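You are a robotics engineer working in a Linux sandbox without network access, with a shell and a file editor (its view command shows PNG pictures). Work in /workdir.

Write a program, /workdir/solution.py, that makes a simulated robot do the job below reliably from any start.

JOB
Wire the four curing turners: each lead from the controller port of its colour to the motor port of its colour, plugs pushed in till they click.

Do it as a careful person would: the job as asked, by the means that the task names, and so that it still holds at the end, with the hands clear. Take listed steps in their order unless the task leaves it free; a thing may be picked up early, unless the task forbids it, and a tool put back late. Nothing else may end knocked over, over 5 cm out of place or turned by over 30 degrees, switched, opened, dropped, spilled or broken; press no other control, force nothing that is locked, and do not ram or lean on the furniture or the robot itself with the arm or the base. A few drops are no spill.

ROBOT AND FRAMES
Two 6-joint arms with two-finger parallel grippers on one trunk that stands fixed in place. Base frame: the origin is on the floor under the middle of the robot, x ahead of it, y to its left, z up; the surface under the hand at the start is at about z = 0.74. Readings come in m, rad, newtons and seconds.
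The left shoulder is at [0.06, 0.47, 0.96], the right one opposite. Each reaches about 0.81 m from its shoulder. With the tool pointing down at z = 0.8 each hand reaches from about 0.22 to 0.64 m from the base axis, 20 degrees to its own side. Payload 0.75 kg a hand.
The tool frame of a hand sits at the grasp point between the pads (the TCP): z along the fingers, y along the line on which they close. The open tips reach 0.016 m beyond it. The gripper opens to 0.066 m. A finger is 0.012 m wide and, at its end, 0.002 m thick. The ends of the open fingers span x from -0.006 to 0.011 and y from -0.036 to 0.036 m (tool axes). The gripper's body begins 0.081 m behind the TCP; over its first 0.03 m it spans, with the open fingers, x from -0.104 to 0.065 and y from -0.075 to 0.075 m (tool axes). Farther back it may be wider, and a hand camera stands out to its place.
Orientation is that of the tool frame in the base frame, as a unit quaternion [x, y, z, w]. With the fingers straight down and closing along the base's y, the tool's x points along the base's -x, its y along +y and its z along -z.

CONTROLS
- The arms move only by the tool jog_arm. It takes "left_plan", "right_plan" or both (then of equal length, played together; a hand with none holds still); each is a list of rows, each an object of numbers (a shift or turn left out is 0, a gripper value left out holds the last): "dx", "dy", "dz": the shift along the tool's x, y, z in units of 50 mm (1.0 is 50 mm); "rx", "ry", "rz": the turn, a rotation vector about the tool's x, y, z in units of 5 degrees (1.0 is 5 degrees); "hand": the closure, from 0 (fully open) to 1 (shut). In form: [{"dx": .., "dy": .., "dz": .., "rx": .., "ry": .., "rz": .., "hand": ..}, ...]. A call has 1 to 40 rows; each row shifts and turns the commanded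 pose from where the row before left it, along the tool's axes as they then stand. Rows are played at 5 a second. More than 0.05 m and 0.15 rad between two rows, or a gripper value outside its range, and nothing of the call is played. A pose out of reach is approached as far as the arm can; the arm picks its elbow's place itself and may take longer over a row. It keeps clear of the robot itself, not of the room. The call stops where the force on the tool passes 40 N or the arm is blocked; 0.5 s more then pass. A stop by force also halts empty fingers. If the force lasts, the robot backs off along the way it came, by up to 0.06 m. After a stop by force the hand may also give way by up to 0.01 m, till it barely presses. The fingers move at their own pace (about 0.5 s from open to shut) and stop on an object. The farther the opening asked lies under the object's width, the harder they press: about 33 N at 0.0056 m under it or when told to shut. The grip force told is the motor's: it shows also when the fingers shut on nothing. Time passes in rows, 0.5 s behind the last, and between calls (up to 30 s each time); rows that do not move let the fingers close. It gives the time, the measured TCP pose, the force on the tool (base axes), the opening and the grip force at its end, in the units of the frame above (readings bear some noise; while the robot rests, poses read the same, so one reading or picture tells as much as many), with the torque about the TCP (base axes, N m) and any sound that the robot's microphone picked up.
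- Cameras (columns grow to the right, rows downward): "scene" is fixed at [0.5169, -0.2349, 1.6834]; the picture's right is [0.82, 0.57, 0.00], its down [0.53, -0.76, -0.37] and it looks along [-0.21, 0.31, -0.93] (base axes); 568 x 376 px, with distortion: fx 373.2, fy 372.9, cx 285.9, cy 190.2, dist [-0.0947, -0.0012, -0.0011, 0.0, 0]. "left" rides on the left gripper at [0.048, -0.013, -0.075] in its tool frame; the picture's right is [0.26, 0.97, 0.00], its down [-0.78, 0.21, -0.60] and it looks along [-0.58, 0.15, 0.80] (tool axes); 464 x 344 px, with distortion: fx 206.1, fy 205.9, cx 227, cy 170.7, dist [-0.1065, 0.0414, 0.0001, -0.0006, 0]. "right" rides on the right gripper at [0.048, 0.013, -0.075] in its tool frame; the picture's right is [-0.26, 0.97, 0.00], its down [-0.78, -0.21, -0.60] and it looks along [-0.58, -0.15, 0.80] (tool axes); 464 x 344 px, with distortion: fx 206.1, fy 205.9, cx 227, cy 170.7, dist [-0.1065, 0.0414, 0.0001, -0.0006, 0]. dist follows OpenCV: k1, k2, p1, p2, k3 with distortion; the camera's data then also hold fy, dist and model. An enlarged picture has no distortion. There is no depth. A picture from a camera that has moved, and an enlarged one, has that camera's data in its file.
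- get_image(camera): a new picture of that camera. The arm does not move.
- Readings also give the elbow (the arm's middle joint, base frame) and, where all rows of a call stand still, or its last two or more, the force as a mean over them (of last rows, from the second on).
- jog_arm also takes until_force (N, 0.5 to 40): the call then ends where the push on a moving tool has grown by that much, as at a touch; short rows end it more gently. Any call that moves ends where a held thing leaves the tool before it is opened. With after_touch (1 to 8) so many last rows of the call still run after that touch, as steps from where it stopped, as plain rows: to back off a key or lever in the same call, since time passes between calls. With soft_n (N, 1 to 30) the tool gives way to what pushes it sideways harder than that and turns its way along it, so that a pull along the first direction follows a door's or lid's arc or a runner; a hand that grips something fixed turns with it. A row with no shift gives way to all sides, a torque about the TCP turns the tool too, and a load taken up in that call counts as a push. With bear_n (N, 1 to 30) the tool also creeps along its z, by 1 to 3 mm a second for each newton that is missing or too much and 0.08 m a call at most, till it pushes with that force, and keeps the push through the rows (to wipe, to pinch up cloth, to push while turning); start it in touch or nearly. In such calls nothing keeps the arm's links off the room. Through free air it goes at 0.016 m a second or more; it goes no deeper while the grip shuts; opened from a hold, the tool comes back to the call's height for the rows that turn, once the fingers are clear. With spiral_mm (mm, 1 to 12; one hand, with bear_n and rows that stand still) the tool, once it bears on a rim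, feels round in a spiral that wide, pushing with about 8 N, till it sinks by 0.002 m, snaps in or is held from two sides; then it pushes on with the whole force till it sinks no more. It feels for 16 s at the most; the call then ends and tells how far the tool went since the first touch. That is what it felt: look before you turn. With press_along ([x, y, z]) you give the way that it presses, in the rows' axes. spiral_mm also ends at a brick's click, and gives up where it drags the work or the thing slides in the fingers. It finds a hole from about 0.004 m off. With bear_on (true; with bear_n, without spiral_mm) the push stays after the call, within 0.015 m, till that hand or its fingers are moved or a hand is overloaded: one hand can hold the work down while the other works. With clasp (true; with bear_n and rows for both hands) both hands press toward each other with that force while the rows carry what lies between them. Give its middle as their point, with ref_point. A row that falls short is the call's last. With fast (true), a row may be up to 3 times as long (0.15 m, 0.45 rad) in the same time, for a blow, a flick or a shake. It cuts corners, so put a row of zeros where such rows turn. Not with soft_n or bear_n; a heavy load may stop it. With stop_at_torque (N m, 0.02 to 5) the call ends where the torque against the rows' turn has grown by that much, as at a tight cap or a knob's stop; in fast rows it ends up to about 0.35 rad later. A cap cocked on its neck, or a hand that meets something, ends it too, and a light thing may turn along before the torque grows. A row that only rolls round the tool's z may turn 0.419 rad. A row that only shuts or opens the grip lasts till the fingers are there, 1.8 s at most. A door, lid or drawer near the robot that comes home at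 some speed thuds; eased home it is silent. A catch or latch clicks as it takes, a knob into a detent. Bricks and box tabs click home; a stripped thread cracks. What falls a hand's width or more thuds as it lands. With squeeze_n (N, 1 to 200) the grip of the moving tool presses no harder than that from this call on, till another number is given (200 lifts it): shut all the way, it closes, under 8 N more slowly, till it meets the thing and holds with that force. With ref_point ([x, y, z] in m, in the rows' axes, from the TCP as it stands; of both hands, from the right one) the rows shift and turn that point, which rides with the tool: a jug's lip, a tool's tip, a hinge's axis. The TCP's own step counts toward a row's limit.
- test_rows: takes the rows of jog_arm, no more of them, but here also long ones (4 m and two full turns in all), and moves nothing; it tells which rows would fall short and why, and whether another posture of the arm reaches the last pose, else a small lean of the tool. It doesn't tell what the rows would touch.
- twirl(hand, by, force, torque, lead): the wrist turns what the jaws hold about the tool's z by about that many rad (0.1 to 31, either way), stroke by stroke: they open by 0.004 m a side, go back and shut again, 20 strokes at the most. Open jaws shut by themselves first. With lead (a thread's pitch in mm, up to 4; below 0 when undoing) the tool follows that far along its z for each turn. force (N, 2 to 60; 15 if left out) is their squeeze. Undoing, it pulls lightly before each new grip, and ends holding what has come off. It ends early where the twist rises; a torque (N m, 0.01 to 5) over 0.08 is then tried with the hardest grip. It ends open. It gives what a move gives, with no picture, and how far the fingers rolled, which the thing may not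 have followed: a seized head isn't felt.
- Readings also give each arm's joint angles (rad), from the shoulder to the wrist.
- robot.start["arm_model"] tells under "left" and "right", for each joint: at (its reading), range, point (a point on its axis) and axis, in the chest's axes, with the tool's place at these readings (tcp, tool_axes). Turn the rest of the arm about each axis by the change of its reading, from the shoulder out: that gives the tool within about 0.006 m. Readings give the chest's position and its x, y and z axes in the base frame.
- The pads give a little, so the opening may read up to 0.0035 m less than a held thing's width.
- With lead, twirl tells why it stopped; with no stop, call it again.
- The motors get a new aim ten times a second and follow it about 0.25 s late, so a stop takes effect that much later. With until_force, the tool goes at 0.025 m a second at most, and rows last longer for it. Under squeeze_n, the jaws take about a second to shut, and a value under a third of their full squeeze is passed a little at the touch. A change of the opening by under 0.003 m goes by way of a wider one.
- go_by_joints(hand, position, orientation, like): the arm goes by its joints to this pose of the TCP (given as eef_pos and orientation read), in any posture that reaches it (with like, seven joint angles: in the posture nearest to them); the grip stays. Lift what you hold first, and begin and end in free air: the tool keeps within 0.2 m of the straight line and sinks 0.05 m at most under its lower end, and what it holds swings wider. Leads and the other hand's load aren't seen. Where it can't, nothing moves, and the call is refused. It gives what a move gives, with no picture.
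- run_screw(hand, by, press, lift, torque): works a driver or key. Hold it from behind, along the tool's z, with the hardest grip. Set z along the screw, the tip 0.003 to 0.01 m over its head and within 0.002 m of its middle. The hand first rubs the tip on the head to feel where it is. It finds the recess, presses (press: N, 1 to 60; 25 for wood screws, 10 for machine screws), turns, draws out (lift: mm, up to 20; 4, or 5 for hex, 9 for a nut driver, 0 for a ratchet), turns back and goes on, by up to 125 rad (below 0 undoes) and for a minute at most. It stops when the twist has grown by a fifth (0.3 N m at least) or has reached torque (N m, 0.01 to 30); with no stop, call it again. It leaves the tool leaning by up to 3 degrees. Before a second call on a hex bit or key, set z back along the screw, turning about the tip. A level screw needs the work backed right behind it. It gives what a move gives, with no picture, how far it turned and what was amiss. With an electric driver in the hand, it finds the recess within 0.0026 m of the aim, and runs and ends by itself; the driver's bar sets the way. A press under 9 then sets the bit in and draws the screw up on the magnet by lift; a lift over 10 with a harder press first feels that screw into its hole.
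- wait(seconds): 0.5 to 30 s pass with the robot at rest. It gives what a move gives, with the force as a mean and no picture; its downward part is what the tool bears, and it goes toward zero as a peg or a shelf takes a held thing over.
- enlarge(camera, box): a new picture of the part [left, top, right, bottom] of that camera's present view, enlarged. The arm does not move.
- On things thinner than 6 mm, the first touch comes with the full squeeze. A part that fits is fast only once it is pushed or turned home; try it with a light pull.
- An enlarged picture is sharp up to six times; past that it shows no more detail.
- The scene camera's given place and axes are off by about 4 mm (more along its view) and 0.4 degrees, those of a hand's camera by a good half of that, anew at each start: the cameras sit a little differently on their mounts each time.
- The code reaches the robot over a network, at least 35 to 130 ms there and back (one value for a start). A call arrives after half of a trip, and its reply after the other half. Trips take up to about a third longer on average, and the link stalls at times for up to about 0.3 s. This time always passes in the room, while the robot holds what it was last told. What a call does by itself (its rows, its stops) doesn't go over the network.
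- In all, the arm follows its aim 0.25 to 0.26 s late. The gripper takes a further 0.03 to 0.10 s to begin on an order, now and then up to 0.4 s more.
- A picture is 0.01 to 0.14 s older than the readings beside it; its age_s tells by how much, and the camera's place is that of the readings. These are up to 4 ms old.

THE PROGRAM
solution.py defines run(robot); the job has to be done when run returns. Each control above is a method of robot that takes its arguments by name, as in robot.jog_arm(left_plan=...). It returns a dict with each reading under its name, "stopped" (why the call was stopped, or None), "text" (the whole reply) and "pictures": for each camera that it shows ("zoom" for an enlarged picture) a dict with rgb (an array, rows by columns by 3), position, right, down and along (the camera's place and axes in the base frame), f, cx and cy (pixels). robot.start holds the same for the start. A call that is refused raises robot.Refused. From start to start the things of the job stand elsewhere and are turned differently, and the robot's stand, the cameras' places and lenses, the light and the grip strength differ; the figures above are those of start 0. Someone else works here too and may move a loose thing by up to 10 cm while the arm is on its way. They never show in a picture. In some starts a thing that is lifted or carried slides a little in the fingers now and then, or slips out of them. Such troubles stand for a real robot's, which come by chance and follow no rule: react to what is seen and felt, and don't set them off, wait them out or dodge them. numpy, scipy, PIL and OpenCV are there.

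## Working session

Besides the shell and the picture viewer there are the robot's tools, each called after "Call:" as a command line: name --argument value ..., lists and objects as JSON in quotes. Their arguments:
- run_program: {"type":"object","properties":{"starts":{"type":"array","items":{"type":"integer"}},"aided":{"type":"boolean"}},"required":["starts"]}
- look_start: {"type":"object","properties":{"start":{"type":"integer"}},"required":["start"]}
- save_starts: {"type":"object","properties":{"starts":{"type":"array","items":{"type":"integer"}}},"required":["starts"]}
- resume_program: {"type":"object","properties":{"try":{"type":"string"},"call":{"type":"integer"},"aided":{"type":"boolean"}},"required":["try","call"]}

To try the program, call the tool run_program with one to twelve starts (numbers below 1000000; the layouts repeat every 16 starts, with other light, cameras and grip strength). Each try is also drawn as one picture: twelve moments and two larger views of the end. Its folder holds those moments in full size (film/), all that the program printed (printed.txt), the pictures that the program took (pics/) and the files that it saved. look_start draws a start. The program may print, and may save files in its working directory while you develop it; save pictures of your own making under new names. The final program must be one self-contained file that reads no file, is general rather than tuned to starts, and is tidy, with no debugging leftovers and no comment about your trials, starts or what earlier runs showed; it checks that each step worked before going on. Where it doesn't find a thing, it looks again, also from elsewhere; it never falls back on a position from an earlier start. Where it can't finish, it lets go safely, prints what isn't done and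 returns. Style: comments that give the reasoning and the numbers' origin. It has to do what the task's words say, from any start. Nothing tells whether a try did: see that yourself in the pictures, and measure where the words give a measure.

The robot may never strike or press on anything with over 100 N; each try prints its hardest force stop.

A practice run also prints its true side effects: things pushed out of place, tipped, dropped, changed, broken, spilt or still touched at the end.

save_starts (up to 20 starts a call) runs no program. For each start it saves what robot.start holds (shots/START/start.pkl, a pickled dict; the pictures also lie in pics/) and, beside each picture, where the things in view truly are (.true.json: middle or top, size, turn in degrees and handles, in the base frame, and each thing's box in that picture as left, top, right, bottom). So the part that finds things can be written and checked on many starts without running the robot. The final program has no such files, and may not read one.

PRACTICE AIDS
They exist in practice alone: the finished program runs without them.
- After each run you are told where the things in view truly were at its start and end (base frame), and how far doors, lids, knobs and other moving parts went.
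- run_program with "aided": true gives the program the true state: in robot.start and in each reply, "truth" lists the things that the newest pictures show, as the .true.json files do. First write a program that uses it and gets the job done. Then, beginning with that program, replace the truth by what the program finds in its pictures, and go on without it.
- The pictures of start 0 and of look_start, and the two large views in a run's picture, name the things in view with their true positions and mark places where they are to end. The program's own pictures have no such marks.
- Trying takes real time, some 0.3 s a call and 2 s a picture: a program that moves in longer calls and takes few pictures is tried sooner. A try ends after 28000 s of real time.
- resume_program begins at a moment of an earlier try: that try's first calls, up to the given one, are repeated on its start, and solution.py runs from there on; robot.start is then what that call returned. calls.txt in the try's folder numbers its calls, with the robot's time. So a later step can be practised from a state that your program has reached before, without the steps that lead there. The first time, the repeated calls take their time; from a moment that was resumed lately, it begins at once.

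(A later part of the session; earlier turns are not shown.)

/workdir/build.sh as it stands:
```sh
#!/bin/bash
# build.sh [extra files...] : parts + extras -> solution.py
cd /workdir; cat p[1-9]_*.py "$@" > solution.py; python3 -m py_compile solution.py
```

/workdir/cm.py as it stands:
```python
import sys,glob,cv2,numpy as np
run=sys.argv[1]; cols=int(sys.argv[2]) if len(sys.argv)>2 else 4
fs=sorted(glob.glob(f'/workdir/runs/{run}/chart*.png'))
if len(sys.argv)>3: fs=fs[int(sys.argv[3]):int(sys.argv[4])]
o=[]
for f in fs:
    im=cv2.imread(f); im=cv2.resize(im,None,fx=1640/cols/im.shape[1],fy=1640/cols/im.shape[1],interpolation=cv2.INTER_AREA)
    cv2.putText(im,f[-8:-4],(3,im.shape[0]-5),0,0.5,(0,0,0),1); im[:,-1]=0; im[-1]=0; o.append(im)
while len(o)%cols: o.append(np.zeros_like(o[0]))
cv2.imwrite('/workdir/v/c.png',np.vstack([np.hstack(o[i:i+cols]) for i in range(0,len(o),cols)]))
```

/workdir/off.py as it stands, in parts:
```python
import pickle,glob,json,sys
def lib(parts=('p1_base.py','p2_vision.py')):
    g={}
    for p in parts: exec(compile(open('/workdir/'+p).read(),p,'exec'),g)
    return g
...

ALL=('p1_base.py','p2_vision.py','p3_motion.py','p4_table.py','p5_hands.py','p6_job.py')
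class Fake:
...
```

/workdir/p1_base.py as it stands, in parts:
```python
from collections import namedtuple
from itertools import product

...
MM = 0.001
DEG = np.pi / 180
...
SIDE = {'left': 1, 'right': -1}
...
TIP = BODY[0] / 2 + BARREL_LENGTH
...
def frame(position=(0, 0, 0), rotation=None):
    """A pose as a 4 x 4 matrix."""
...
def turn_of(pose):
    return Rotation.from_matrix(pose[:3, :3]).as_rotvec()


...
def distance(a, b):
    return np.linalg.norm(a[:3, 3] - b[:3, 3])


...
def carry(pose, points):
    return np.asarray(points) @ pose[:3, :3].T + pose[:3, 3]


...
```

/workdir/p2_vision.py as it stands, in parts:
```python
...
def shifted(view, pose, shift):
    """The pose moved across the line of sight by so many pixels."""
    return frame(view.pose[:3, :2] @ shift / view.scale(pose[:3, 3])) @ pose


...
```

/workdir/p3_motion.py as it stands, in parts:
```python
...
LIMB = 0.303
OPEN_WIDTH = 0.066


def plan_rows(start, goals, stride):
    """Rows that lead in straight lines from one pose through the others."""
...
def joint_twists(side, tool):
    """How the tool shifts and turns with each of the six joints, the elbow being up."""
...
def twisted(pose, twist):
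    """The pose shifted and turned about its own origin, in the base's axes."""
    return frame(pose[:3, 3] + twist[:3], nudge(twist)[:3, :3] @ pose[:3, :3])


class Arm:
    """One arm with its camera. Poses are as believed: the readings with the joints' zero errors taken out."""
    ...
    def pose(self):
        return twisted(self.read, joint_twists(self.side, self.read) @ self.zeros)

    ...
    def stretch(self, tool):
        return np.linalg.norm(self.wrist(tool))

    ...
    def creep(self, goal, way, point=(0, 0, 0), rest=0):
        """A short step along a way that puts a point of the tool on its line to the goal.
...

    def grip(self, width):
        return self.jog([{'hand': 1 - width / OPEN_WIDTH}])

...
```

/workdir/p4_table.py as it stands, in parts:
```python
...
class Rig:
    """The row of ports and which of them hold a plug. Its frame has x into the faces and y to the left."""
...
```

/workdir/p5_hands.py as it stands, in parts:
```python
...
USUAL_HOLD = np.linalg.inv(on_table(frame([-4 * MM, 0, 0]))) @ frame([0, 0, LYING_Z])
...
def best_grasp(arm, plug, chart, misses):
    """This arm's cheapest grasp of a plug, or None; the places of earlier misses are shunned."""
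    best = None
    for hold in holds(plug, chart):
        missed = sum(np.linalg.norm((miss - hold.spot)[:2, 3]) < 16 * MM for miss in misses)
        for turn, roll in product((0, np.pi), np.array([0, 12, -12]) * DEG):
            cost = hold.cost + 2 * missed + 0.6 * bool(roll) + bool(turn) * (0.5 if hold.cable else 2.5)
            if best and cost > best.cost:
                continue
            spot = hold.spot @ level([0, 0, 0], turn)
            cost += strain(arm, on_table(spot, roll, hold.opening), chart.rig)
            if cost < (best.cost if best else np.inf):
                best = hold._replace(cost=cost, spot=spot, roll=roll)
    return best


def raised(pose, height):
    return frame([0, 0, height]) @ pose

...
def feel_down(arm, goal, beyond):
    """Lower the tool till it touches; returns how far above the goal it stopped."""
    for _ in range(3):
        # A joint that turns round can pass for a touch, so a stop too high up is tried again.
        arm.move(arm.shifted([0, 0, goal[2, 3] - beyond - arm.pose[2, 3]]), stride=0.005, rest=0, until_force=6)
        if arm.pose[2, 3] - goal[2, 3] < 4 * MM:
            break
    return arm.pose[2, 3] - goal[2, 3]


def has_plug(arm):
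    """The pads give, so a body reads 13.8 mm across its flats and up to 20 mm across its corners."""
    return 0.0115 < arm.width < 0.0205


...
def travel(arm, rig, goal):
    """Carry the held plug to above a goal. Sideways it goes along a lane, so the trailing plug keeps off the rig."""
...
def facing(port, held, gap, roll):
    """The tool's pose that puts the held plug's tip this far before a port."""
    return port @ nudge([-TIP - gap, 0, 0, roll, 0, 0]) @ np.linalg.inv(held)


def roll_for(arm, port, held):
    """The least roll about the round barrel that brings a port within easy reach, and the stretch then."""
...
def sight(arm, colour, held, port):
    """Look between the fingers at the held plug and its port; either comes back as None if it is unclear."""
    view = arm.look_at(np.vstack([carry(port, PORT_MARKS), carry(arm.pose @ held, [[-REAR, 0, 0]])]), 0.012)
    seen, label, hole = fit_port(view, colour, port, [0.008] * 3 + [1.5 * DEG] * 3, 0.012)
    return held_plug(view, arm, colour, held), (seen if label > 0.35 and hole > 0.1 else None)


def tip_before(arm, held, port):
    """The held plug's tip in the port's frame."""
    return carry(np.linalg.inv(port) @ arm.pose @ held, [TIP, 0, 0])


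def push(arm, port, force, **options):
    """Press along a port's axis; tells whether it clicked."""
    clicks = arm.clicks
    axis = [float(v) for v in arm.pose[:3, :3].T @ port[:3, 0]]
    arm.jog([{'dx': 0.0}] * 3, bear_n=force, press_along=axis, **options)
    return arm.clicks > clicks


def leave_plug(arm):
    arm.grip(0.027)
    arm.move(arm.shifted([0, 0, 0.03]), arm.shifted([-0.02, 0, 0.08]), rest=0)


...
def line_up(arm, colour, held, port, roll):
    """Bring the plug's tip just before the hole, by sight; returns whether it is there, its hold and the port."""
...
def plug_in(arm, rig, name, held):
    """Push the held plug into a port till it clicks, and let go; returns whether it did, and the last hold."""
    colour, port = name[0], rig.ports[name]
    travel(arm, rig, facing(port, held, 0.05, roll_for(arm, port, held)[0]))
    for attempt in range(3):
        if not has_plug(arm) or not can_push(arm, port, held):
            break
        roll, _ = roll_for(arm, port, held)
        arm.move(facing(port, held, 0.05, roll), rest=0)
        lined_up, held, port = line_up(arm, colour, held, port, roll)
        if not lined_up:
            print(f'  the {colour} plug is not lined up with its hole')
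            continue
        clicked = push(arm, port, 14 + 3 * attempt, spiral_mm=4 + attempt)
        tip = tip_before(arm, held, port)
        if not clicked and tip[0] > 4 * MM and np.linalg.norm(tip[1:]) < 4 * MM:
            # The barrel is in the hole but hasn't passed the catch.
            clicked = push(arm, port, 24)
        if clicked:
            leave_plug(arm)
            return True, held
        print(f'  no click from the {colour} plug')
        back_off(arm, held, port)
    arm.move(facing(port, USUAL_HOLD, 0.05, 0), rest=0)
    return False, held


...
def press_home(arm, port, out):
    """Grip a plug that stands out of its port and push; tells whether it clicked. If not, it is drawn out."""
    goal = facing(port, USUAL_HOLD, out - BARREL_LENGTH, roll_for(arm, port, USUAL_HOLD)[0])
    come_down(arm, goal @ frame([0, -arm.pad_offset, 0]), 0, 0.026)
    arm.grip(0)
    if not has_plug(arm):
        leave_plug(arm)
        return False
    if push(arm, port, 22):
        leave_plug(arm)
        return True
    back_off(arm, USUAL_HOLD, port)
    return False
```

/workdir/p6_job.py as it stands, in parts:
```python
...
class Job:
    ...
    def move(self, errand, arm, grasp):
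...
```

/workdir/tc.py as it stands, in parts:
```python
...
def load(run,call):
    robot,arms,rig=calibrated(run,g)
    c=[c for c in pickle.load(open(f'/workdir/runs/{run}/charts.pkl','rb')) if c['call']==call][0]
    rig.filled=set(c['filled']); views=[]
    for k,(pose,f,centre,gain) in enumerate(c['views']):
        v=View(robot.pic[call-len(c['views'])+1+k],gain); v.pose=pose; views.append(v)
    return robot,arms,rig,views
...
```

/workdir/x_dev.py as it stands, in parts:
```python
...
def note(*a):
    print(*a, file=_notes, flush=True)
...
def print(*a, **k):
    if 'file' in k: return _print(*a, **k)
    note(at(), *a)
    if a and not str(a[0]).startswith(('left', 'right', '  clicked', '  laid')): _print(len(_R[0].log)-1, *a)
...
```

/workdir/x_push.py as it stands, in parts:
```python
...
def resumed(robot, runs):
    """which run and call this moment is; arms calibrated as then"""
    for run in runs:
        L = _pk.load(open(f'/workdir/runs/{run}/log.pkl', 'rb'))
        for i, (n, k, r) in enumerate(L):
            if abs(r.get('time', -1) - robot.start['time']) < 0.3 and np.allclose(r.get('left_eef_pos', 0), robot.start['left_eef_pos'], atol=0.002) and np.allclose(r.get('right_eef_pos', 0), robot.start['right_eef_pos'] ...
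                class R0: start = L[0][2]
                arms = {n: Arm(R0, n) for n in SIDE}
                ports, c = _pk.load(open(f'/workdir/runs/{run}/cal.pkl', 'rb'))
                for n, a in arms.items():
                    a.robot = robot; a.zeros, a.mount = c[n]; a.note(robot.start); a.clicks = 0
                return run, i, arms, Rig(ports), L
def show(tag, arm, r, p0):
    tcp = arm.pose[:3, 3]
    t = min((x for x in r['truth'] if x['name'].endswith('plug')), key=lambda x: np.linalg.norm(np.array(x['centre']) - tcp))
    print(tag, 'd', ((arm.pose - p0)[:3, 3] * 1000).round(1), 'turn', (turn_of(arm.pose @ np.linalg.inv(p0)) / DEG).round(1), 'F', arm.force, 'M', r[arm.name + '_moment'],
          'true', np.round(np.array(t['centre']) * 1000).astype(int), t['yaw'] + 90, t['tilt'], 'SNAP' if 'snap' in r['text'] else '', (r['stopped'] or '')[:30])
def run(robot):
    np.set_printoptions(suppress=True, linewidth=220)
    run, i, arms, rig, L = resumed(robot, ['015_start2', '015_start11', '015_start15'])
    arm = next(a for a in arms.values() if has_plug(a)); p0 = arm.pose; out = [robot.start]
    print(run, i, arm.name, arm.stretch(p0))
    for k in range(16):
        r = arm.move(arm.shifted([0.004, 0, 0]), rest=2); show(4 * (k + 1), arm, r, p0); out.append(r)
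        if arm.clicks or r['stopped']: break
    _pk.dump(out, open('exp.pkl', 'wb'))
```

```bash
cd /workdir && python3 - <<'E'
s=open('x_push.py').read()
a=s.index("    for run in runs:"); b=s.index("def show(")
s=s[:a]+'''    best = None
    for run in runs:
        L = _pk.load(open(f'/workdir/runs/{run}/log.pkl', 'rb'))
        for i, (n, k, r) in enumerate(L):
            if 'left_eef_pos' in r:
                d = sum(np.linalg.norm(np.subtract(r[h + '_eef_pos'], robot.start[h + '_eef_pos'])) for h in SIDE)
                if best is None or d < best[0]: best = (d, run, i, L)
    d, run, i, L = best
    print('match', round(d, 4), robot.start['time'], L[i][2]['time'])
    class R0: start = L[0][2]
    arms = {n: Arm(R0, n) for n in SIDE}
    ports, c = _pk.load(open(f'/workdir/runs/{run}/cal.pkl', 'rb'))
    for n, a in arms.items():
        a.robot = robot; a.zeros, a.mount = c[n]; a.note(robot.start); a.clicks = 0
    return run, i, arms, Rig(ports), L
'''+s[b:]
open('x_push.py','w').write(s)
E
./build.sh x_push.py; sed -n 84,88p runs/015_start2/calls.txt | cut -c1-200
```

```text
84 125.9 s jog_arm
85 126.8 s jog_arm
86 133.2 s jog_arm
87 134.6 s jog_arm
88 135.7 s jog_arm
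```

Call:
resume_program --try "015_start2" --call 85 --aided true

```text
start 2: the program ran to its end; ended at 139 s after 11 calls; force stops 1, the hardest at 40 N; side effects: curing blue lead b is still touched; picture: runs/017_start2/film.png
truly, at the start (base frame, m): green lead middle [0.302, 0.302, 0.743]; green plug middle [0.4, 0.348, 0.747], turned -82.0 degrees; green plug middle [0.409, 0.283, 0.747], turned -82.0 degrees; blue lead middle [0.282, 0.133, 0.743]; blue plug middle [0.389, 0.153, 0.747], turned -97.0 degrees; blue plug middle [0.381, 0.087, 0.747], turned -97.0 degrees; yellow lead middle [0.3, -0.073, 0.743]; yellow plug middle [0.379, -0.002, 0.747], turned -60.0 degrees; yellow plug middle [0.412, -0.059, 0.747], turned -60.0 degrees; red lead middle [0.249, -0.189, 0.743]; red plug middle [0.337, -0.125, 0.747], turned -72.0 degrees; red plug middle [0.358, -0.188, 0.747], turned -72.0 degrees
truly, at the end (base frame, m): green lead middle [0.302, 0.302, 0.743]; green plug middle [0.4, 0.348, 0.747], turned -82.0 degrees; green plug middle [0.409, 0.283, 0.747], turned -82.0 degrees; blue lead middle [0.318, -0.046, 0.744]; blue plug middle [0.35, 0.091, 0.747], turned -35.0 degrees; blue plug middle [0.452, -0.084, 0.771], turned -91.0 degrees; yellow lead middle [0.269, -0.445, 0.743]; yellow plug middle [0.286, -0.276, 0.747], turned 1.0 degrees; yellow plug middle [0.374, -0.584, 0.747], turned -137.0 degrees; red lead middle [0.421, -0.489, 0.743]; red plug middle [0.358, -0.322, 0.747], turned 23.0 degrees; red plug middle [0.57, -0.588, 0.747], turned -125.0 degrees
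match 0.0086 125.0 126.8
015_start2 85 left 0.5627859797449305
4 d [ 3.7 -0.4  0.7] turn [-0.1  0.1 -0.2] F [-10.3  13.6   2. ] M [-0.11, -0.03, 0.04] true [446 -77 780] 0.0 87  
8 d [ 4.8 -3.   1.6] turn [ 0.   0.2 -0.4] F [-11.5  14.4   3.8] M [-0.1, -0.03, 0.05] true [447 -79 781] -1.0 88  
12 d [ 6.1 -2.9  1.6] turn [ 0.3  0.3 -0.5] F [-14.3  18.1   5.7] M [-0.11, -0.14, 0.17] true [448 -79 781] -1.0 88  
16 d [ 6.6 -4.  -0. ] turn [ 0.5  0.6 -0.6] F [-15.7  19.7   6.7] M [-0.12, -0.15, 0.19] true [448 -80 780] -1.0 91  
20 d [ 8.5 -4.7 -1.7] turn [ 0.6  0.8 -0.9] F [-18.4  21.4   5.1] M [-0.13, -0.14, 0.23] true [449 -80 778] -1.0 94  
24 d [ 9.3 -5.6 -3.1] turn [ 1.   1.2 -1. ] F [-20.   22.1   5.2] M [-0.08, -0.16, 0.2] true [450 -81 777] -1.0 96  
28 d [10.6 -6.5 -5.5] turn [ 1.1  1.3 -1.2] F [-20.8  22.5   5.4] M [-0.1, -0.14, 0.21] true [450 -82 775] -1.0 101  
32 d [11.5 -7.1 -6.5] turn [ 1.3  1.6 -1.5] F [-22.3  25.    5. ] M [-0.08, -0.12, 0.26] true [451 -82 775] -1.0 103  
36 d [12.6 -8.2 -8.4] turn [ 1.5  2.  -1.6] F [-24.   26.7   6.7] M [-0.11, -0.11, 0.25] true [451 -83 773] 0.0 107  
40 d [ 13.8  -9.1 -10.2] turn [ 1.8  2.3 -1.8] F [-25.9  28.9   6.1] M [-0.12, -0.11, 0.21] true [451 -83 772] -1.0 111  
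44 d [ 15.   -9.2 -11.4] turn [ 1.7  2.4 -1.8] F [  9.5 -12.8   0.4] M [0.11, 0.15, -0.01] true [452 -84 771] -1.0 114  stopped in row 2 (left hand):
```

```bash
cd /workdir && cat > /tmp/k.py <<'E'
import sys; sys.path.insert(0,'/workdir')
from off import *
import numpy as np
g=lib(ALL); globals().update(g)
np.set_printoptions(suppress=True,linewidth=200,precision=3)
out=pickle.load(open('/workdir/runs/017_start2/exp.pkl','rb'))
def rd(r,h='left'): return frame(r[h+'_eef_pos'],Rotation.from_quat(r[h+'_orientation']).as_matrix())
p0=rd(out[0])
def dq(a,b,side=1):
    # joint change from pose a to pose b
    q=np.zeros(6); p=a.copy()
    for i in range(200):
        tw=np.r_[b[:3,3]-p[:3,3],turn_of(b@np.linalg.inv(p))]*0.1
        q+=np.linalg.solve(joint_twists(side,p),tw); p=twisted(p,tw)
    return q
for k,r in enumerate(out[:-1]):
    p=rd(r); cmd=frame([0.004*k,0,0])@p0
    e=dq(p,cmd); tau=-joint_twists(1,p).T@np.r_[r['left_force'],r['left_moment']]
    print(k,'err',e,'tau',tau, 'q',np.array(r['left_joint angles'])-out[0]['left_joint angles'])
E
python3 /tmp/k.py
```

```text
0 err [-0. -0.  0.  0.  0. -0.] tau [ 0.192 -1.204 -3.567  0.13   2.421  0.043] q [0. 0. 0. 0. 0. 0. 0.]
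1 err [-0.     0.001  0.001  0.005  0.001 -0.006] tau [ 0.447 -1.484 -3.92   0.206  2.657  0.057] q [-0.005  0.009  0.    -0.023  0.007  0.011 -0.011]
2 err [ 0.006 -0.002  0.01   0.004  0.011 -0.003] tau [ 0.803 -0.499 -3.527  0.265  2.726  0.063] q [-0.007  0.023  0.    -0.053  0.012  0.033 -0.019]
3 err [ 0.01   0.003  0.002 -0.     0.012  0.003] tau [ 0.791  0.051 -3.971  0.252  3.301  0.129] q [-0.007  0.03   0.    -0.07   0.014  0.046 -0.023]
4 err [0.015 0.001 0.003 0.001 0.018 0.005] tau [ 0.936  0.339 -4.102  0.286  3.585  0.146] q [-0.008  0.042  0.    -0.091  0.021  0.061 -0.032]
5 err [ 0.017 -0.001  0.002  0.003  0.019  0.002] tau [ 1.702 -1.271 -5.448  0.492  4.256  0.188] q [-0.012  0.056  0.    -0.115  0.026  0.077 -0.04 ]
6 err [ 0.022 -0.004  0.006  0.002  0.029  0.007] tau [ 2.341 -1.527 -5.753  0.572  4.564  0.141] q [-0.014  0.07   0.    -0.138  0.031  0.091 -0.047]
7 err [ 0.025 -0.007  0.005  0.004  0.029  0.006] tau [ 2.607 -1.594 -5.818  0.656  4.696  0.163] q [-0.015  0.086  0.    -0.166  0.036  0.107 -0.056]
8 err [ 0.029 -0.005 -0.     0.008  0.031  0.004] tau [ 2.412 -2.438 -6.694  0.646  5.305  0.209] q [-0.017  0.098  0.    -0.187  0.043  0.122 -0.065]
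9 err [ 0.033 -0.009  0.003  0.008  0.037  0.008] tau [ 2.699 -1.756 -6.528  0.724  5.58   0.213] q [-0.019  0.117  0.    -0.224  0.049  0.147 -0.07 ]
10 err [ 0.037 -0.015  0.01   0.008  0.048  0.01 ] tau [ 2.923 -2.74  -7.341  0.769  6.182  0.181] q [-0.021  0.136  0.    -0.259  0.054  0.171 -0.077]
```

```bash
cd /workdir && python3 - <<'E'
s=open('x_push.py').read()
s=s[:s.index("def run(robot):")]+'''def give(arm, force):
    tw = joint_twists(arm.side, arm.read)
    return tw @ tw[:3].T @ force / 80
def run(robot):
    np.set_printoptions(suppress=True, linewidth=220)
    run, i, arms, rig, L = resumed(robot, ['015_start2', '015_start11', '015_start15'])
    arm = next(a for a in arms.values() if has_plug(a)); p0 = arm.pose; out = [robot.start]
    print(run, i, arm.name, arm.stretch(p0)); X = np.array([1., 0, 0])
    show('start', arm, robot.start, p0)
    r = arm.move(arm.shifted(0.005 * X), rest=1); show('in', arm, r, p0)
    g = give(arm, 2 * X); print('give', g)
    for k in range(10):
        r = arm.move(twisted(arm.pose, g + np.r_[0.0005 * X, 0, 0, 0]), rest=1); show(2 * (k + 1), arm, r, p0); out.append(r)
        if arm.clicks or r['stopped']: break
    r = arm.move(twisted(arm.pose, -(k + 1) * g), rest=1); show('back', arm, r, p0)
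    r = arm.grip(0.027); show('open', arm, r, p0)
'''
open('x_push.py','w').write(s)
E
./build.sh x_push.py
```

```text
(no output)
```

Call:
resume_program --try "015_start2" --call 85 --aided true

```text
start 2: the program ran to its end; ended at 137 s after 11 calls; force stops 0; side effects: none; picture: runs/018_start2/film.png
truly, at the start (base frame, m): green lead middle [0.302, 0.302, 0.743]; green plug middle [0.4, 0.348, 0.747], turned -82.0 degrees; green plug middle [0.409, 0.283, 0.747], turned -82.0 degrees; blue lead middle [0.282, 0.133, 0.743]; blue plug middle [0.389, 0.153, 0.747], turned -97.0 degrees; blue plug middle [0.381, 0.087, 0.747], turned -97.0 degrees; yellow lead middle [0.3, -0.073, 0.743]; yellow plug middle [0.379, -0.002, 0.747], turned -60.0 degrees; yellow plug middle [0.412, -0.059, 0.747], turned -60.0 degrees; red lead middle [0.249, -0.189, 0.743]; red plug middle [0.337, -0.125, 0.747], turned -72.0 degrees; red plug middle [0.358, -0.188, 0.747], turned -72.0 degrees
truly, at the end (base frame, m): green lead middle [0.302, 0.302, 0.743]; green plug middle [0.4, 0.348, 0.747], turned -82.0 degrees; green plug middle [0.409, 0.283, 0.747], turned -82.0 degrees; blue lead middle [0.317, -0.041, 0.756]; blue plug middle [0.35, 0.091, 0.747], turned -35.0 degrees; blue plug middle [0.454, -0.079, 0.781], turned -91.0 degrees; yellow lead middle [0.269, -0.445, 0.743]; yellow plug middle [0.286, -0.276, 0.747], turned 1.0 degrees; yellow plug middle [0.374, -0.584, 0.747], turned -137.0 degrees; red lead middle [0.421, -0.489, 0.743]; red plug middle [0.358, -0.322, 0.747], turned 23.0 degrees; red plug middle [0.57, -0.588, 0.747], turned -125.0 degrees
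match 0.0086 125.0 126.8
015_start2 85 left 0.5627859797449305
start d [0. 0. 0.] turn [-0. -0. -0.] F [-9.2 12.8  2.1] M [-0.1, -0.06, 0.04] true [442 -76 779] 0.0 87  
in d [ 3.7 -0.4  0.6] turn [-0.1  0.1 -0.2] F [-10.4  13.7   2. ] M [-0.1, -0.07, 0.03] true [446 -77 780] 0.0 87  
give [ 0.00878775  0.00375128  0.0033253  -0.00570158 -0.00681787  0.01255692]
2 d [ 4.6 -2.   2. ] turn [-0.2 -0.1 -0.4] F [-10.6  10.9   1.4] M [-0.12, 0.04, -0.11] true [446 -79 781] -1.0 88  
4 d [ 5.7 -2.4  2.1] turn [ 0.1  0.  -0.4] F [-7.6  5.5  1.8] M [0.17, 0.25, -0.06] true [448 -79 781] -1.0 87  
6 d [ 7.1 -2.4  2. ] turn [ 0.   0.  -0.4] F [-15.8  16.6   1.1] M [-0.11, 0.05, -0.09] true [449 -79 781] -1.0 87  
8 d [ 7.5 -2.4  2. ] turn [-0.   0.2 -0.3] F [-15.1  11.1   0.1] M [0.21, 0.16, 0.0] true [449 -79 781] -1.0 87  
10 d [ 8.4 -2.4  2.3] turn [-0.   0.6 -0.1] F [-23.   17.5  -1.1] M [-0.01, -0.04, -0.1] true [450 -79 781] -1.0 87  
12 d [ 8.8 -2.4  2.4] turn [-0.1  0.6  0. ] F [-13.9   3.3  -2.3] M [0.32, 0.55, -0.03] true [451 -79 781] -1.0 87  
14 d [10.4 -2.6  2.4] turn [-0.4  0.5 -0. ] F [-20.5  10.6  -2. ] M [0.36, 0.43, -0.06] true [452 -79 782] -1.0 86  
16 d [12.5 -2.5  2.6] turn [-0.5  0.6  0.2] F [-29.4  19.8  -3.5] M [-0.06, 0.05, -0.01] true [454 -79 782] 0.0 86 SNAP 
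back d [13.  -3.2  1.4] turn [ 0.3  0.5 -0.1] F [-6.2  6.7  6.8] M [0.19, 0.12, 0.12] true [454 -79 781] 0.0 88  
open d [14.  -3.8  0.4] turn [ 0.2  0.1 -0.1] F [-4.9  8.3  3.1] M [0.08, 0.16, 0.03] true [454 -79 781] -1.0 88
```

```bash
cd /workdir && python3 - <<'E'
s=open('p3_motion.py').read()
s=s.replace('''OPEN_WIDTH = 0.066
''','''OPEN_WIDTH = 0.066
# N m per rad, alike for all joints: the torque read against how far each joint trails its order.
JOINT_STIFFNESS = 80
''')
s=s.replace('''    def grip(self, width):''','''    def press(self, way):
        """Press along a way, harder and harder till something clicks, and ease off; tells whether it clicked.

        The stretched arm is ten times softer across its reach than along it, so a straight order would press
        askew and jam a barrel. Each joint is ordered ahead by what it gives under a force along the way.
        """
        start, clicks = self.read, self.clicks
        twists = joint_twists(self.side, start)
        # Each row adds 2 N, and 0.7 mm for the plug's own travel. A plug clicks at about 14 N.
        step = twists @ twists[:3].T @ way * 2 / JOINT_STIFFNESS + np.r_[0.7 * MM * way, 0, 0, 0]
        step = np.linalg.inv(start) @ twisted(start, step)
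        aims = [start @ np.linalg.matrix_power(step, count) for count in range(15)]
        for first, last in pairwise((0, 6, 8, 10, 12, 14)):
            stopped = self.jog(plan_rows(aims[first], aims[first + 1:last + 1], 0.04) + [{'dx': 0.0}])['stopped']
            if stopped or self.clicks > clicks:
                break
        # A stop takes the push back by itself.
        if not stopped:
            went = frame(way * (way @ (self.read - start)[:3, 3]))
            self.jog(plan_rows(aims[last], [went @ aim for aim in aims[last - 2::-2]], 0.04))
        return self.clicks > clicks

    def grip(self, width):''')
open('p3_motion.py','w').write(s)
s=open('p1_base.py').read()
s=s.replace('from itertools import product','from itertools import pairwise, product')
open('p1_base.py','w').write(s)
s=open('p5_hands.py').read()
a=s.index('def push(arm'); b=s.index('def leave_plug')
s=s[:a]+'''def push_in(arm, held, port, roll):
    """Slide the barrel in as far as the catch, 4 mm deep, and press it home; tells whether it clicked."""
    clicks, axis = arm.clicks, port[:3, 0]
    for _ in range(2):
        if tip_before(arm, held, port)[0] < 2.5 * MM:
            arm.creep(facing(port, held, -4 * MM, roll), axis, carry(held, [TIP, 0, 0]))
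    if tip_before(arm, held, port)[0] < 1.5 * MM:
        # The tip stands on the face, so it has to feel for the hole.
        arm.jog([{'dx': 0.0}] * 3, bear_n=6, spiral_mm=4, press_along=(axis @ arm.pose[:3, :3]).tolist())
    return arm.clicks > clicks or (tip_before(arm, held, port)[0] > 1.5 * MM and arm.press(axis))


'''+s[b:]
a=s.index('        clicked = push(arm, port, 14'); b=s.index('            leave_plug(arm)\n            return True, held')
s=s[:a]+'        if push_in(arm, held, port, roll):\n'+s[b:]
s=s.replace('for attempt in range(3):','for _ in range(3):')
s=s.replace('if push(arm, port, 22):','if arm.press(port[:3, 0]):')
open('p5_hands.py','w').write(s)

s=open('x_push.py').read()
s=s[:s.index("def give(")]+'''def run(robot):
    np.set_printoptions(suppress=True, linewidth=220)
    run, i, arms, rig, L = resumed(robot, ['015_start2', '015_start11', '015_start15'])
    arm = next(a for a in arms.values() if has_plug(a)); p0 = arm.pose
    name = min(rig.ports, key=lambda n: distance(rig.ports[n], p0)); port = rig.ports[name]; held = USUAL_HOLD
    print(run, i, arm.name, name, arm.stretch(p0))
    arm.move(arm.shifted([-0.04, 0, 0.005]))
    for _ in range(2):
        now, seen = sight(arm, name[0], held, port); held = held if now is None else now
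    roll, _ = roll_for(arm, port, held)
    arm.move(facing(port, held, 0.05, roll), rest=0)
    ok, held, port = line_up(arm, name[0], held, port, roll)
    print(ok, roll / DEG, tip_before(arm, held, port) * 1000); p0 = arm.pose
    j = arm.jog
    def jog(rows, **o):
        r = j(rows, **o); show(f'{len(rows)} {(tip_before(arm, held, port) * 1000).round(1)}', arm, r, p0); return r
    arm.jog = jog
    print(push_in(arm, held, port, roll))
    arm.grip(0.027)
'''
open('x_push.py','w').write(s)
E
python3 -V; ./build.sh x_push.py
```

```text
Python 3.13.15
```

Call:
resume_program --try "015_start2" --call 85 --aided true

```text
start 2: the program ran to its end; ended at 140 s after 17 calls; force stops 0; side effects: none; picture: runs/019_start2/film.png
truly, at the start (base frame, m): green lead middle [0.302, 0.302, 0.743]; green plug middle [0.4, 0.348, 0.747], turned -82.0 degrees; green plug middle [0.409, 0.283, 0.747], turned -82.0 degrees; blue lead middle [0.282, 0.133, 0.743]; blue plug middle [0.389, 0.153, 0.747], turned -97.0 degrees; blue plug middle [0.381, 0.087, 0.747], turned -97.0 degrees; yellow lead middle [0.3, -0.073, 0.743]; yellow plug middle [0.379, -0.002, 0.747], turned -60.0 degrees; yellow plug middle [0.412, -0.059, 0.747], turned -60.0 degrees; red lead middle [0.249, -0.189, 0.743]; red plug middle [0.337, -0.125, 0.747], turned -72.0 degrees; red plug middle [0.358, -0.188, 0.747], turned -72.0 degrees
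truly, at the end (base frame, m): green lead middle [0.302, 0.302, 0.743]; green plug middle [0.4, 0.348, 0.747], turned -82.0 degrees; green plug middle [0.409, 0.283, 0.747], turned -82.0 degrees; blue lead middle [0.317, -0.042, 0.754]; blue plug middle [0.35, 0.091, 0.747], turned -35.0 degrees; blue plug middle [0.455, -0.08, 0.78], turned -90.0 degrees; yellow lead middle [0.269, -0.445, 0.743]; yellow plug middle [0.286, -0.276, 0.747], turned 1.0 degrees; yellow plug middle [0.374, -0.584, 0.747], turned -137.0 degrees; red lead middle [0.421, -0.489, 0.743]; red plug middle [0.358, -0.322, 0.747], turned 23.0 degrees; red plug middle [0.57, -0.588, 0.747], turned -125.0 degrees
match 0.0086 125.0 126.8
015_start2 85 left ('blue', 'motor') 0.5627859797449305
True -24.0 [-3.68360595  0.33146364 -0.08807051]
1 [ 2.4 -0.1 -0.5] d [ 6.  -0.5 -0.6] turn [-0.5 -0.3  0.3] F [-9.8 13.2  3.5] M [-0.03, -0.02, 0.08] true [447 -79 780] -1.0 89  
1 [ 3.6 -0.1 -0.7] d [ 7.2 -0.6 -0.7] turn [-0.2 -0.2  0.2] F [-13.   18.2   5. ] M [-0.1, -0.08, 0.18] true [448 -79 780] -1.0 89  
7 [10.6 -0.  -0.8] d [14.2 -0.5 -0.7] turn [-0.4 -0.1  0.3] F [-26.3  22.7  -1.8] M [-0.05, -0.04, -0.07] true [455 -80 780] 0.0 89 SNAP 
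3 [11.3 -0.9 -1.6] d [15.  -1.3 -1.4] turn [-0.3 -0.  -0.1] F [ 0.3 -3.8  5.3] M [0.2, 0.16, 0.21] true [455 -80 780] 0.0 90  
True
1 [14.2 -1.8 -0.1] d [17.7 -2.1 -0.3] turn [-0.9 -0.7 -0. ] F [ 3.5 -5.7  0.7] M [0.06, 0.18, 0.11] true [455 -80 780] 0.0 90
```

Call:
resume_program --try "015_start15" --call 334 --aided true

```text
start 15: the program crashed; ended at 497 s after 0 calls; force stops 6, the hardest at 40 N; side effects: none; picture: runs/020_start15/film.png
truly, at the start (base frame, m): green lead middle [0.295, 0.231, 0.745]; green plug middle [0.404, 0.255, 0.747], turned -94.0 degrees; green plug middle [0.393, 0.191, 0.747], turned -96.0 degrees; blue lead middle [0.293, 0.12, 0.744]; blue plug middle [0.402, 0.111, 0.747], turned -114.0 degrees; blue plug middle [0.377, 0.049, 0.747], turned -112.0 degrees; yellow lead middle [0.365, -0.006, 0.75]; yellow plug middle [0.465, 0.037, 0.747], turned -84.0 degrees; yellow plug middle [0.473, -0.028, 0.747], turned -84.0 degrees; red lead middle [0.356, -0.053, 0.743]; red plug middle [0.464, -0.072, 0.747], turned -118.0 degrees; red plug middle [0.433, -0.13, 0.747], turned -118.0 degrees
truly, at the end (base frame, m): green lead middle [0.295, 0.231, 0.745]; green plug middle [0.404, 0.255, 0.747], turned -94.0 degrees; green plug middle [0.394, 0.191, 0.747], turned -94.0 degrees; blue lead middle [0.294, 0.121, 0.744]; blue plug middle [0.402, 0.111, 0.747], turned -113.0 degrees; blue plug middle [0.377, 0.052, 0.747], turned -111.0 degrees; yellow lead middle [0.336, -0.485, 0.747]; yellow plug middle [0.387, -0.323, 0.747], turned -21.0 degrees; red lead middle [0.47, -0.542, 0.743]; red plug middle [0.399, -0.378, 0.747], turned 28.0 degrees; red plug middle [0.623, -0.634,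 0.747], turned -123.0 degrees
match 0.0547 496.6 1046.9
Traceback (most recent call last):
  File "solution.py", line 1685, in run
    arm = next(a for a in arms.values() if has_plug(a)); p0 = arm.pose
StopIteration
```

```bash
cd /workdir && sed -i 's|went = frame(way \* (way @ (self.read - start)\[:3, 3\]))|went = frame(0.6 * way * (way @ (self.read - start)[:3, 3]))|' p3_motion.py && for s in 6 11 3 13; do echo == $s; grep -B4 "finger stopped" runs/015_start$s/notes.txt | grep -v "^--" | grep -v chart | cut -c1-200; done
```

```text
== 6
[119 p41] right hand takes the green plug to the motor
    [121 p42] grasp planned 1.0 cable 0.0 share 1.00 at 382,104,747 h10 -> 1.0 cable 0.0 open 0.028 roll 12 at 379,103,745 h9
    [128 p42] feel_down above 13.3 off [2.2 4. ]
[128 p42]   a finger stopped 13 mm above the table
== 11
[63 p25] right hand takes the blue plug to the motor
    [65 p26] grasp planned 1.1 cable 0.0 share 1.00 at 451,75,748 h30 -> 1.0 cable 0.0 open 0.028 roll 12 at 435,72,748 h30
    [71 p26] feel_down above 11.3 off [-1.5 -1.5]
[71 p26]   a finger stopped 11 mm above the table
[295 p85] left hand takes the green plug to the controller
    [297 p86] grasp planned 0.3 cable 0.0 share 1.00 at 406,64,748 h65 -> 0.4 cable 0.0 open 0.028 roll 0 at 406,55,754 h65
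    [303 p86] feel_down above 11.1 off [0.8 2.3]
[303 p86]   a finger stopped 11 mm above the table
[309 p89] left hand takes the green plug to the controller
    [311 p90] grasp planned 2.3 cable 0.0 share 1.00 at 406,65,748 h65 -> 2.5 cable 0.0 open 0.028 roll 0 at 408,49,761 h66
    [318 p90] feel_down above 10.7 off [1.  2.3]
[318 p90]   a finger stopped 11 mm above the table
[324 p93] left hand takes the green plug to the controller
    [326 p94] grasp planned 2.3 cable 0.0 share 0.99 at 405,64,748 h65 -> 4.4 cable 0.0 open 0.028 roll 0 at 407,51,760 h66
    [333 p94] feel_down above 10.6 off [-3.2 -1.5]
[333 p94]   a finger stopped 11 mm above the table
== 3
[64 p25] right hand takes the blue plug to the motor
    [66 p26] grasp planned 0.3 cable 0.0 share 1.00 at 394,-9,747 h-35 -> 0.4 cable 0.0 open 0.028 roll 0 at 392,-2,748 h-34
    [73 p26] feel_down above 12.0 off [ 0.4 -3.9]
[73 p26]   a finger stopped 12 mm above the table
== 13
[62 p25] right hand takes the yellow plug aside
    [64 p26] grasp planned 0.5 cable 0.0 share 1.00 at 390,5,747 h-34 -> 0.6 cable 0.0 open 0.028 roll 12 at 392,14,749 h-33
    [71 p26] feel_down above 13.4 off [-3.  3.]
[71 p26]   a finger stopped 13 mm above the table
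[77 p29] right hand takes the yellow plug aside
    [79 p30] grasp planned 2.5 cable 0.0 share 1.00 at 390,5,747 h-34 -> 2.8 cable 0.0 open 0.028 roll 12 at 398,26,761 h-33
    [86 p30] feel_down above 13.3 off [-0.1  0.5]
[86 p30]   a finger stopped 13 mm above the table
```

```bash
cd /workdir && awk -F'[][ ]+' '{n=$2+0; if($1!="")n=$1+0} n>=300 && n<=500' runs/015_start1/notes.txt | grep -v "tool went" | cut -c1-190; python3 cm.py 015_start1 3 10 22
```

```text
    [303 p89] feel_down above -4.0 off [1.9 1.8]
    [306 p90] in hand [-2.5  0.5  4.9] pitch -1 fit True share 1.00 width 0.0138
    [307 p90] pick [-2.5  0.5  4.9] pitch -1 fit True width 0.0137
    [313 p90] feel_down above 4.6 off [2.6 3.1]
    [315 p90] laid down at -175,85,0 h75
    [319 p93] chart r -177,91,-0 h74 1.00; r -106,-217,-0 h-56 0.86
[319 p93] left hand takes the red plug to the motor
    [321 p94] chart r -178,90,1 h75 1.00
    [321 p94] grasp planned 0.0 cable 0.0 share 1.00 at 290,113,747 h74 -> 0.0 cable 0.0 open 0.028 roll 0 at 287,108,748 h75
    [325 p94] feel_down above -1.9 off [1.6 1. ]
    [328 p95] in hand [-2.1  0.1  2.4] pitch -0 fit True share 1.00 width 0.0136
    [329 p95] pick [-2.1  0.1  2.4] pitch -0 fit True width 0.0136
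    [333 p96] sight plug 0.98 moved [-0.2 -0.1  0.3] 2 port 0.64 0.80 moved [-0.8  0.2  0.6] tip [-40.1   3.7  -4. ] [0. 3. 1.]
    [335 p97] sight plug 1.00 moved [ 0.1  0.  -0.1] -0 port 0.73 0.76 moved [-0.8 -0.2  0.1] tip [-21.3  -0.2  -0.4] [-0.  0.  0.]
    [337 p98] sight plug 1.00 moved [ 0.1  0.  -0.1] -0 port 0.73 0.72 moved [ 0.5 -0.1 -0.2] tip [-11.7  -0.5  -0.2] [ 0.  0. -0.]
    [340 p98] before push [-3.7 -0.6 -0.2] [0. 0. 0.] stretch 0.416 [-6.9  5.7  2.5]
    [341 p98] after push [ 9.9  0.1 -0.2] [1. 2. 0.] [ 0.9 -2.5  1.3] 0.0136
[343 p98]   clicked into the motor
    [347 p101] chart r -129,-116,-1 h-80 0.85
[347 p101] left hand takes the red plug to the controller
    [349 p102] chart 
[349 p102]   the red plug is not where it was seen
    [349 p102] grasp planned 4.3 cable 0.068 share 0.85 at 336,-95,746 h-80 -> None
    [353 p105] chart r -130,-116,-1 h-80 0.85
[353 p105] left hand takes the red plug to the controller
    [355 p106] chart 
    [357 p107] chart r -131,-115,-0 h-80 0.71
    [357 p107] grasp planned 4.5 cable 0.084 share 0.85 at 336,-94,746 h-80 -> 3.0 cable 0.0 open 0.028 roll 0 at 336,-103,747 h-80
    [363 p107] feel_down above -0.8 off [ 1.1 -0.5]
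    [366 p108] in hand [-19.2   3.8  -2.3] pitch 12 fit False share 0.63 width 0.0144
    [367 p108] pick [-19.2   3.8  -2.3] pitch 12 fit False width 0.0145
    [368] ['heard: pop']
    [373 p108] feel_down above 9.2 off [ 9.2 -1. ]
    [375 p108] laid down at -130,25,0 h-25
    [378 p109] inspect left ('green', 'controller') 3.0 label 1.00 plug 1.00
    [380 p110] inspect left ('yellow', 'controller') 0.3 label 1.00 plug 0.97
    [382 p111] inspect left ('red', 'motor') 0.4 label 0.91 plug 0.99
    [384 p112] inspect left ('yellow', 'motor') 0.1 label 0.95 plug 0.99
    [387 p113] inspect right ('green', 'motor') inf label 1.00 plug 0.00
[387 p113] the green plug is not home in the motor
    [389 p114] inspect right ('blue', 'motor') 0.1 label 1.00 plug 0.96
    [391 p115] inspect right ('blue', 'controller') -0.2 label 1.00 plug 0.97
    [395 p118] chart r -97,35,3 h-75 0.87; g -120,-181,0 h-46 1.00
[395 p118] right hand takes the green plug to the motor
    [397 p119] chart g -121,-181,1 h-47 1.00
    [397 p119] grasp planned 0.0 cable 0.0 share 1.00 at 344,-160,747 h-47 -> 0.0 cable 0.0 open 0.028 roll 0 at 341,-156,748 h-47
    [402 p119] feel_down above -2.7 off [-0.1  0.3]
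    [405 p120] in hand [-3.9  0.4  3.5] pitch 0 fit True share 0.92 width 0.014
    [406 p120] pick [-3.9  0.4  3.5] pitch 0 fit True width 0.014
    [410 p121] sight plug 1.00 moved [0.2 0.  0. ] 0 port 0.70 0.78 moved [-1.2  0.8  0.9] tip [-37.6  -2.8  -4.2] [ 0.  1. -1.]
    [412 p122] sight plug 0.98 moved [ 0. -0.  0.] -0 port 0.77 0.72 moved [ 0.4 -0.1 -0.1] tip [-21.5   0.9   1.2] [-0. -0.  0.]
    [414 p123] sight plug 1.00 moved [ 0. -0.  0.] 0 port 0.75 0.73 moved [-0.1  0.2  0.2] tip [-11.2   0.   -1.8] [-0.  0. -0.]
    [416 p123] before push [-3.7 -0.7 -0. ] [ 0.  0. -0.] stretch 0.386 [-5.2 -3.3  3.9]
    [417 p123] after push [10.  -0.5 -0.5] [0. 1. 0.] [1.3 1.3 4.3] 0.014
[419 p123]   clicked into the motor
    [423 p126] chart r -93,33,-1 h-45 0.67
[423 p126] left hand takes the red plug to the controller
    [425 p127] chart 
[425 p127]   the red plug is not where it was seen
    [425 p127] grasp planned 5.1 cable 0.0 share 0.67 at 373,54,747 h-46 -> None
    [429 p130] chart r -94,32,-0 h-46 0.67
[429 p130] left hand takes the red plug to the controller
    [431 p131] chart 
[431 p131]   the red plug is out of reach
    [431 p131] grasp planned 6.2 cable 0.0 share 0.67 at 372,54,747 h-46 -> None
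    [435 p134] chart r -93,31,-0 h-44 0.68
[435 p134] left hand takes the red plug to the controller
    [437 p135] chart 
[437 p135]   the red plug is not where it was seen
    [437 p135] grasp planned 5.5 cable 0.12 share 0.68 at 373,53,747 h-44 -> None
    [441 p138] chart r -92,31,-0 h-44 0.63
[441 p138] left hand takes the red plug to the controller
    [443 p139] chart r -99,23,8 h21 0.79
    [445 p140] chart 
[445 p140]   the red plug is not where it was seen
    [445 p140] grasp planned 5.7 cable 0.048 share 0.63 at 373,53,747 h-44 -> None
    [449 p143] chart r -88,19,-0 h-174 0.65
[449 p143] left hand takes the red plug to the controller
    [451 p144] chart 
[451 p144]   the red plug is out of reach
    [451 p144] grasp planned 4.8 cable 0.0 share 0.65 at 378,41,747 h-174 -> None
    [455 p147] chart r -94,29,1 h-81 0.92
[455 p147] left hand takes the red plug to the controller
    [457 p148] chart r -98,24,8 h30 0.71
    [457 p148] grasp planned 6.8 cable 0.0 share 0.92 at 372,51,749 h-81 -> 0.2 cable 0.0 open 0.028 roll 0 at 360,41,755 h29
    [461 p148] feel_down above -2.7 off [0.2 1.6]
    [464 p149] in hand None share 0.27 width 0.0129
    [465 p149] pick [5. 0. 0.] pitch -0 fit True width 0.0128
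    [469 p150] sight plug 0.26 moved [0. 0. 0.] 0 port 0.61 0.34 moved [0.1 0.  0.2] tip [-38.2   3.8  -3.7] [0. 0. 0.]
    [471 p151] sight plug 0.25 moved [0. 0. 0.] 0 port 0.70 0.19 moved [-0.2  0.2 -0.2] tip [-22.2   0.5   0.5] [ 0.  0. -0.]
    [473 p152] sight plug 0.28 moved [0. 0. 0.] 0 port 0.73 0.16 moved [-0.2  1.1  0.1] tip [-11.   -1.7  -0.3] [ 0.  0. -0.]
[473 p152]   the red plug is not lined up with its hole
    [476 p153] sight plug 0.23 moved [0. 0. 0.] 0 port 0.70 0.56 moved [ 0.  -1.4  0.2] tip [-42.4   1.1  -4. ] [ 0. -0. -0.]
    [478 p154] sight plug 0.28 moved [0. 0. 0.] 0 port 0.70 0.14 moved [ 0.3  0.3 -0.3] tip [-20.8  -1.5  11.2] [-1. -1.  0.]
    [480 p155] sight plug 0.26 moved [0. 0. 0.] 0 port 0.73 0.16 moved [-0.1 -0.  -0. ] tip [-11.6  -1.3   1.1] [-0. -0. -0.]
[480 p155]   the red plug is not lined up with its hole
    [483 p156] sight plug 0.26 moved [0. 0. 0.] 0 port 0.68 0.57 moved [-0.3 -0.2  0.2] tip [-42.    1.7  -3.5] [ 0.  0. -0.]
    [485 p157] sight plug 0.26 moved [0. 0. 0.] 0 port 0.73 0.17 moved [ 0.4  0.2 -0.5] tip [-20.6  -3.   12.1] [-1. -1.  0.]
    [487 p158] sight plug 0.24 moved [0. 0. 0.] 0 port 0.73 0.19 moved [-0.1  0.2  0.3] tip [-10.9  -0.9  -0.1] [-0.  1. -0.]
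[487 p158]   the red plug is not lined up with its hole
    [492 p158] feel_down above -0.7 off [-3.5  1.5]
    [494 p158] laid down at -175,70,0 h0
    [498 p161] chart r -164,71,-1 h35 0.97
[498 p161] left hand takes the red plug to the controller
    [500 p162] chart r -167,71,2 h32 0.92
    [500 p162] grasp planned 0.0 cable 0.0 share 0.97 at 302,93,746 h34 -> 0.3 cable 0.0 open 0.028 roll 0 at 300,94,750 h32
```

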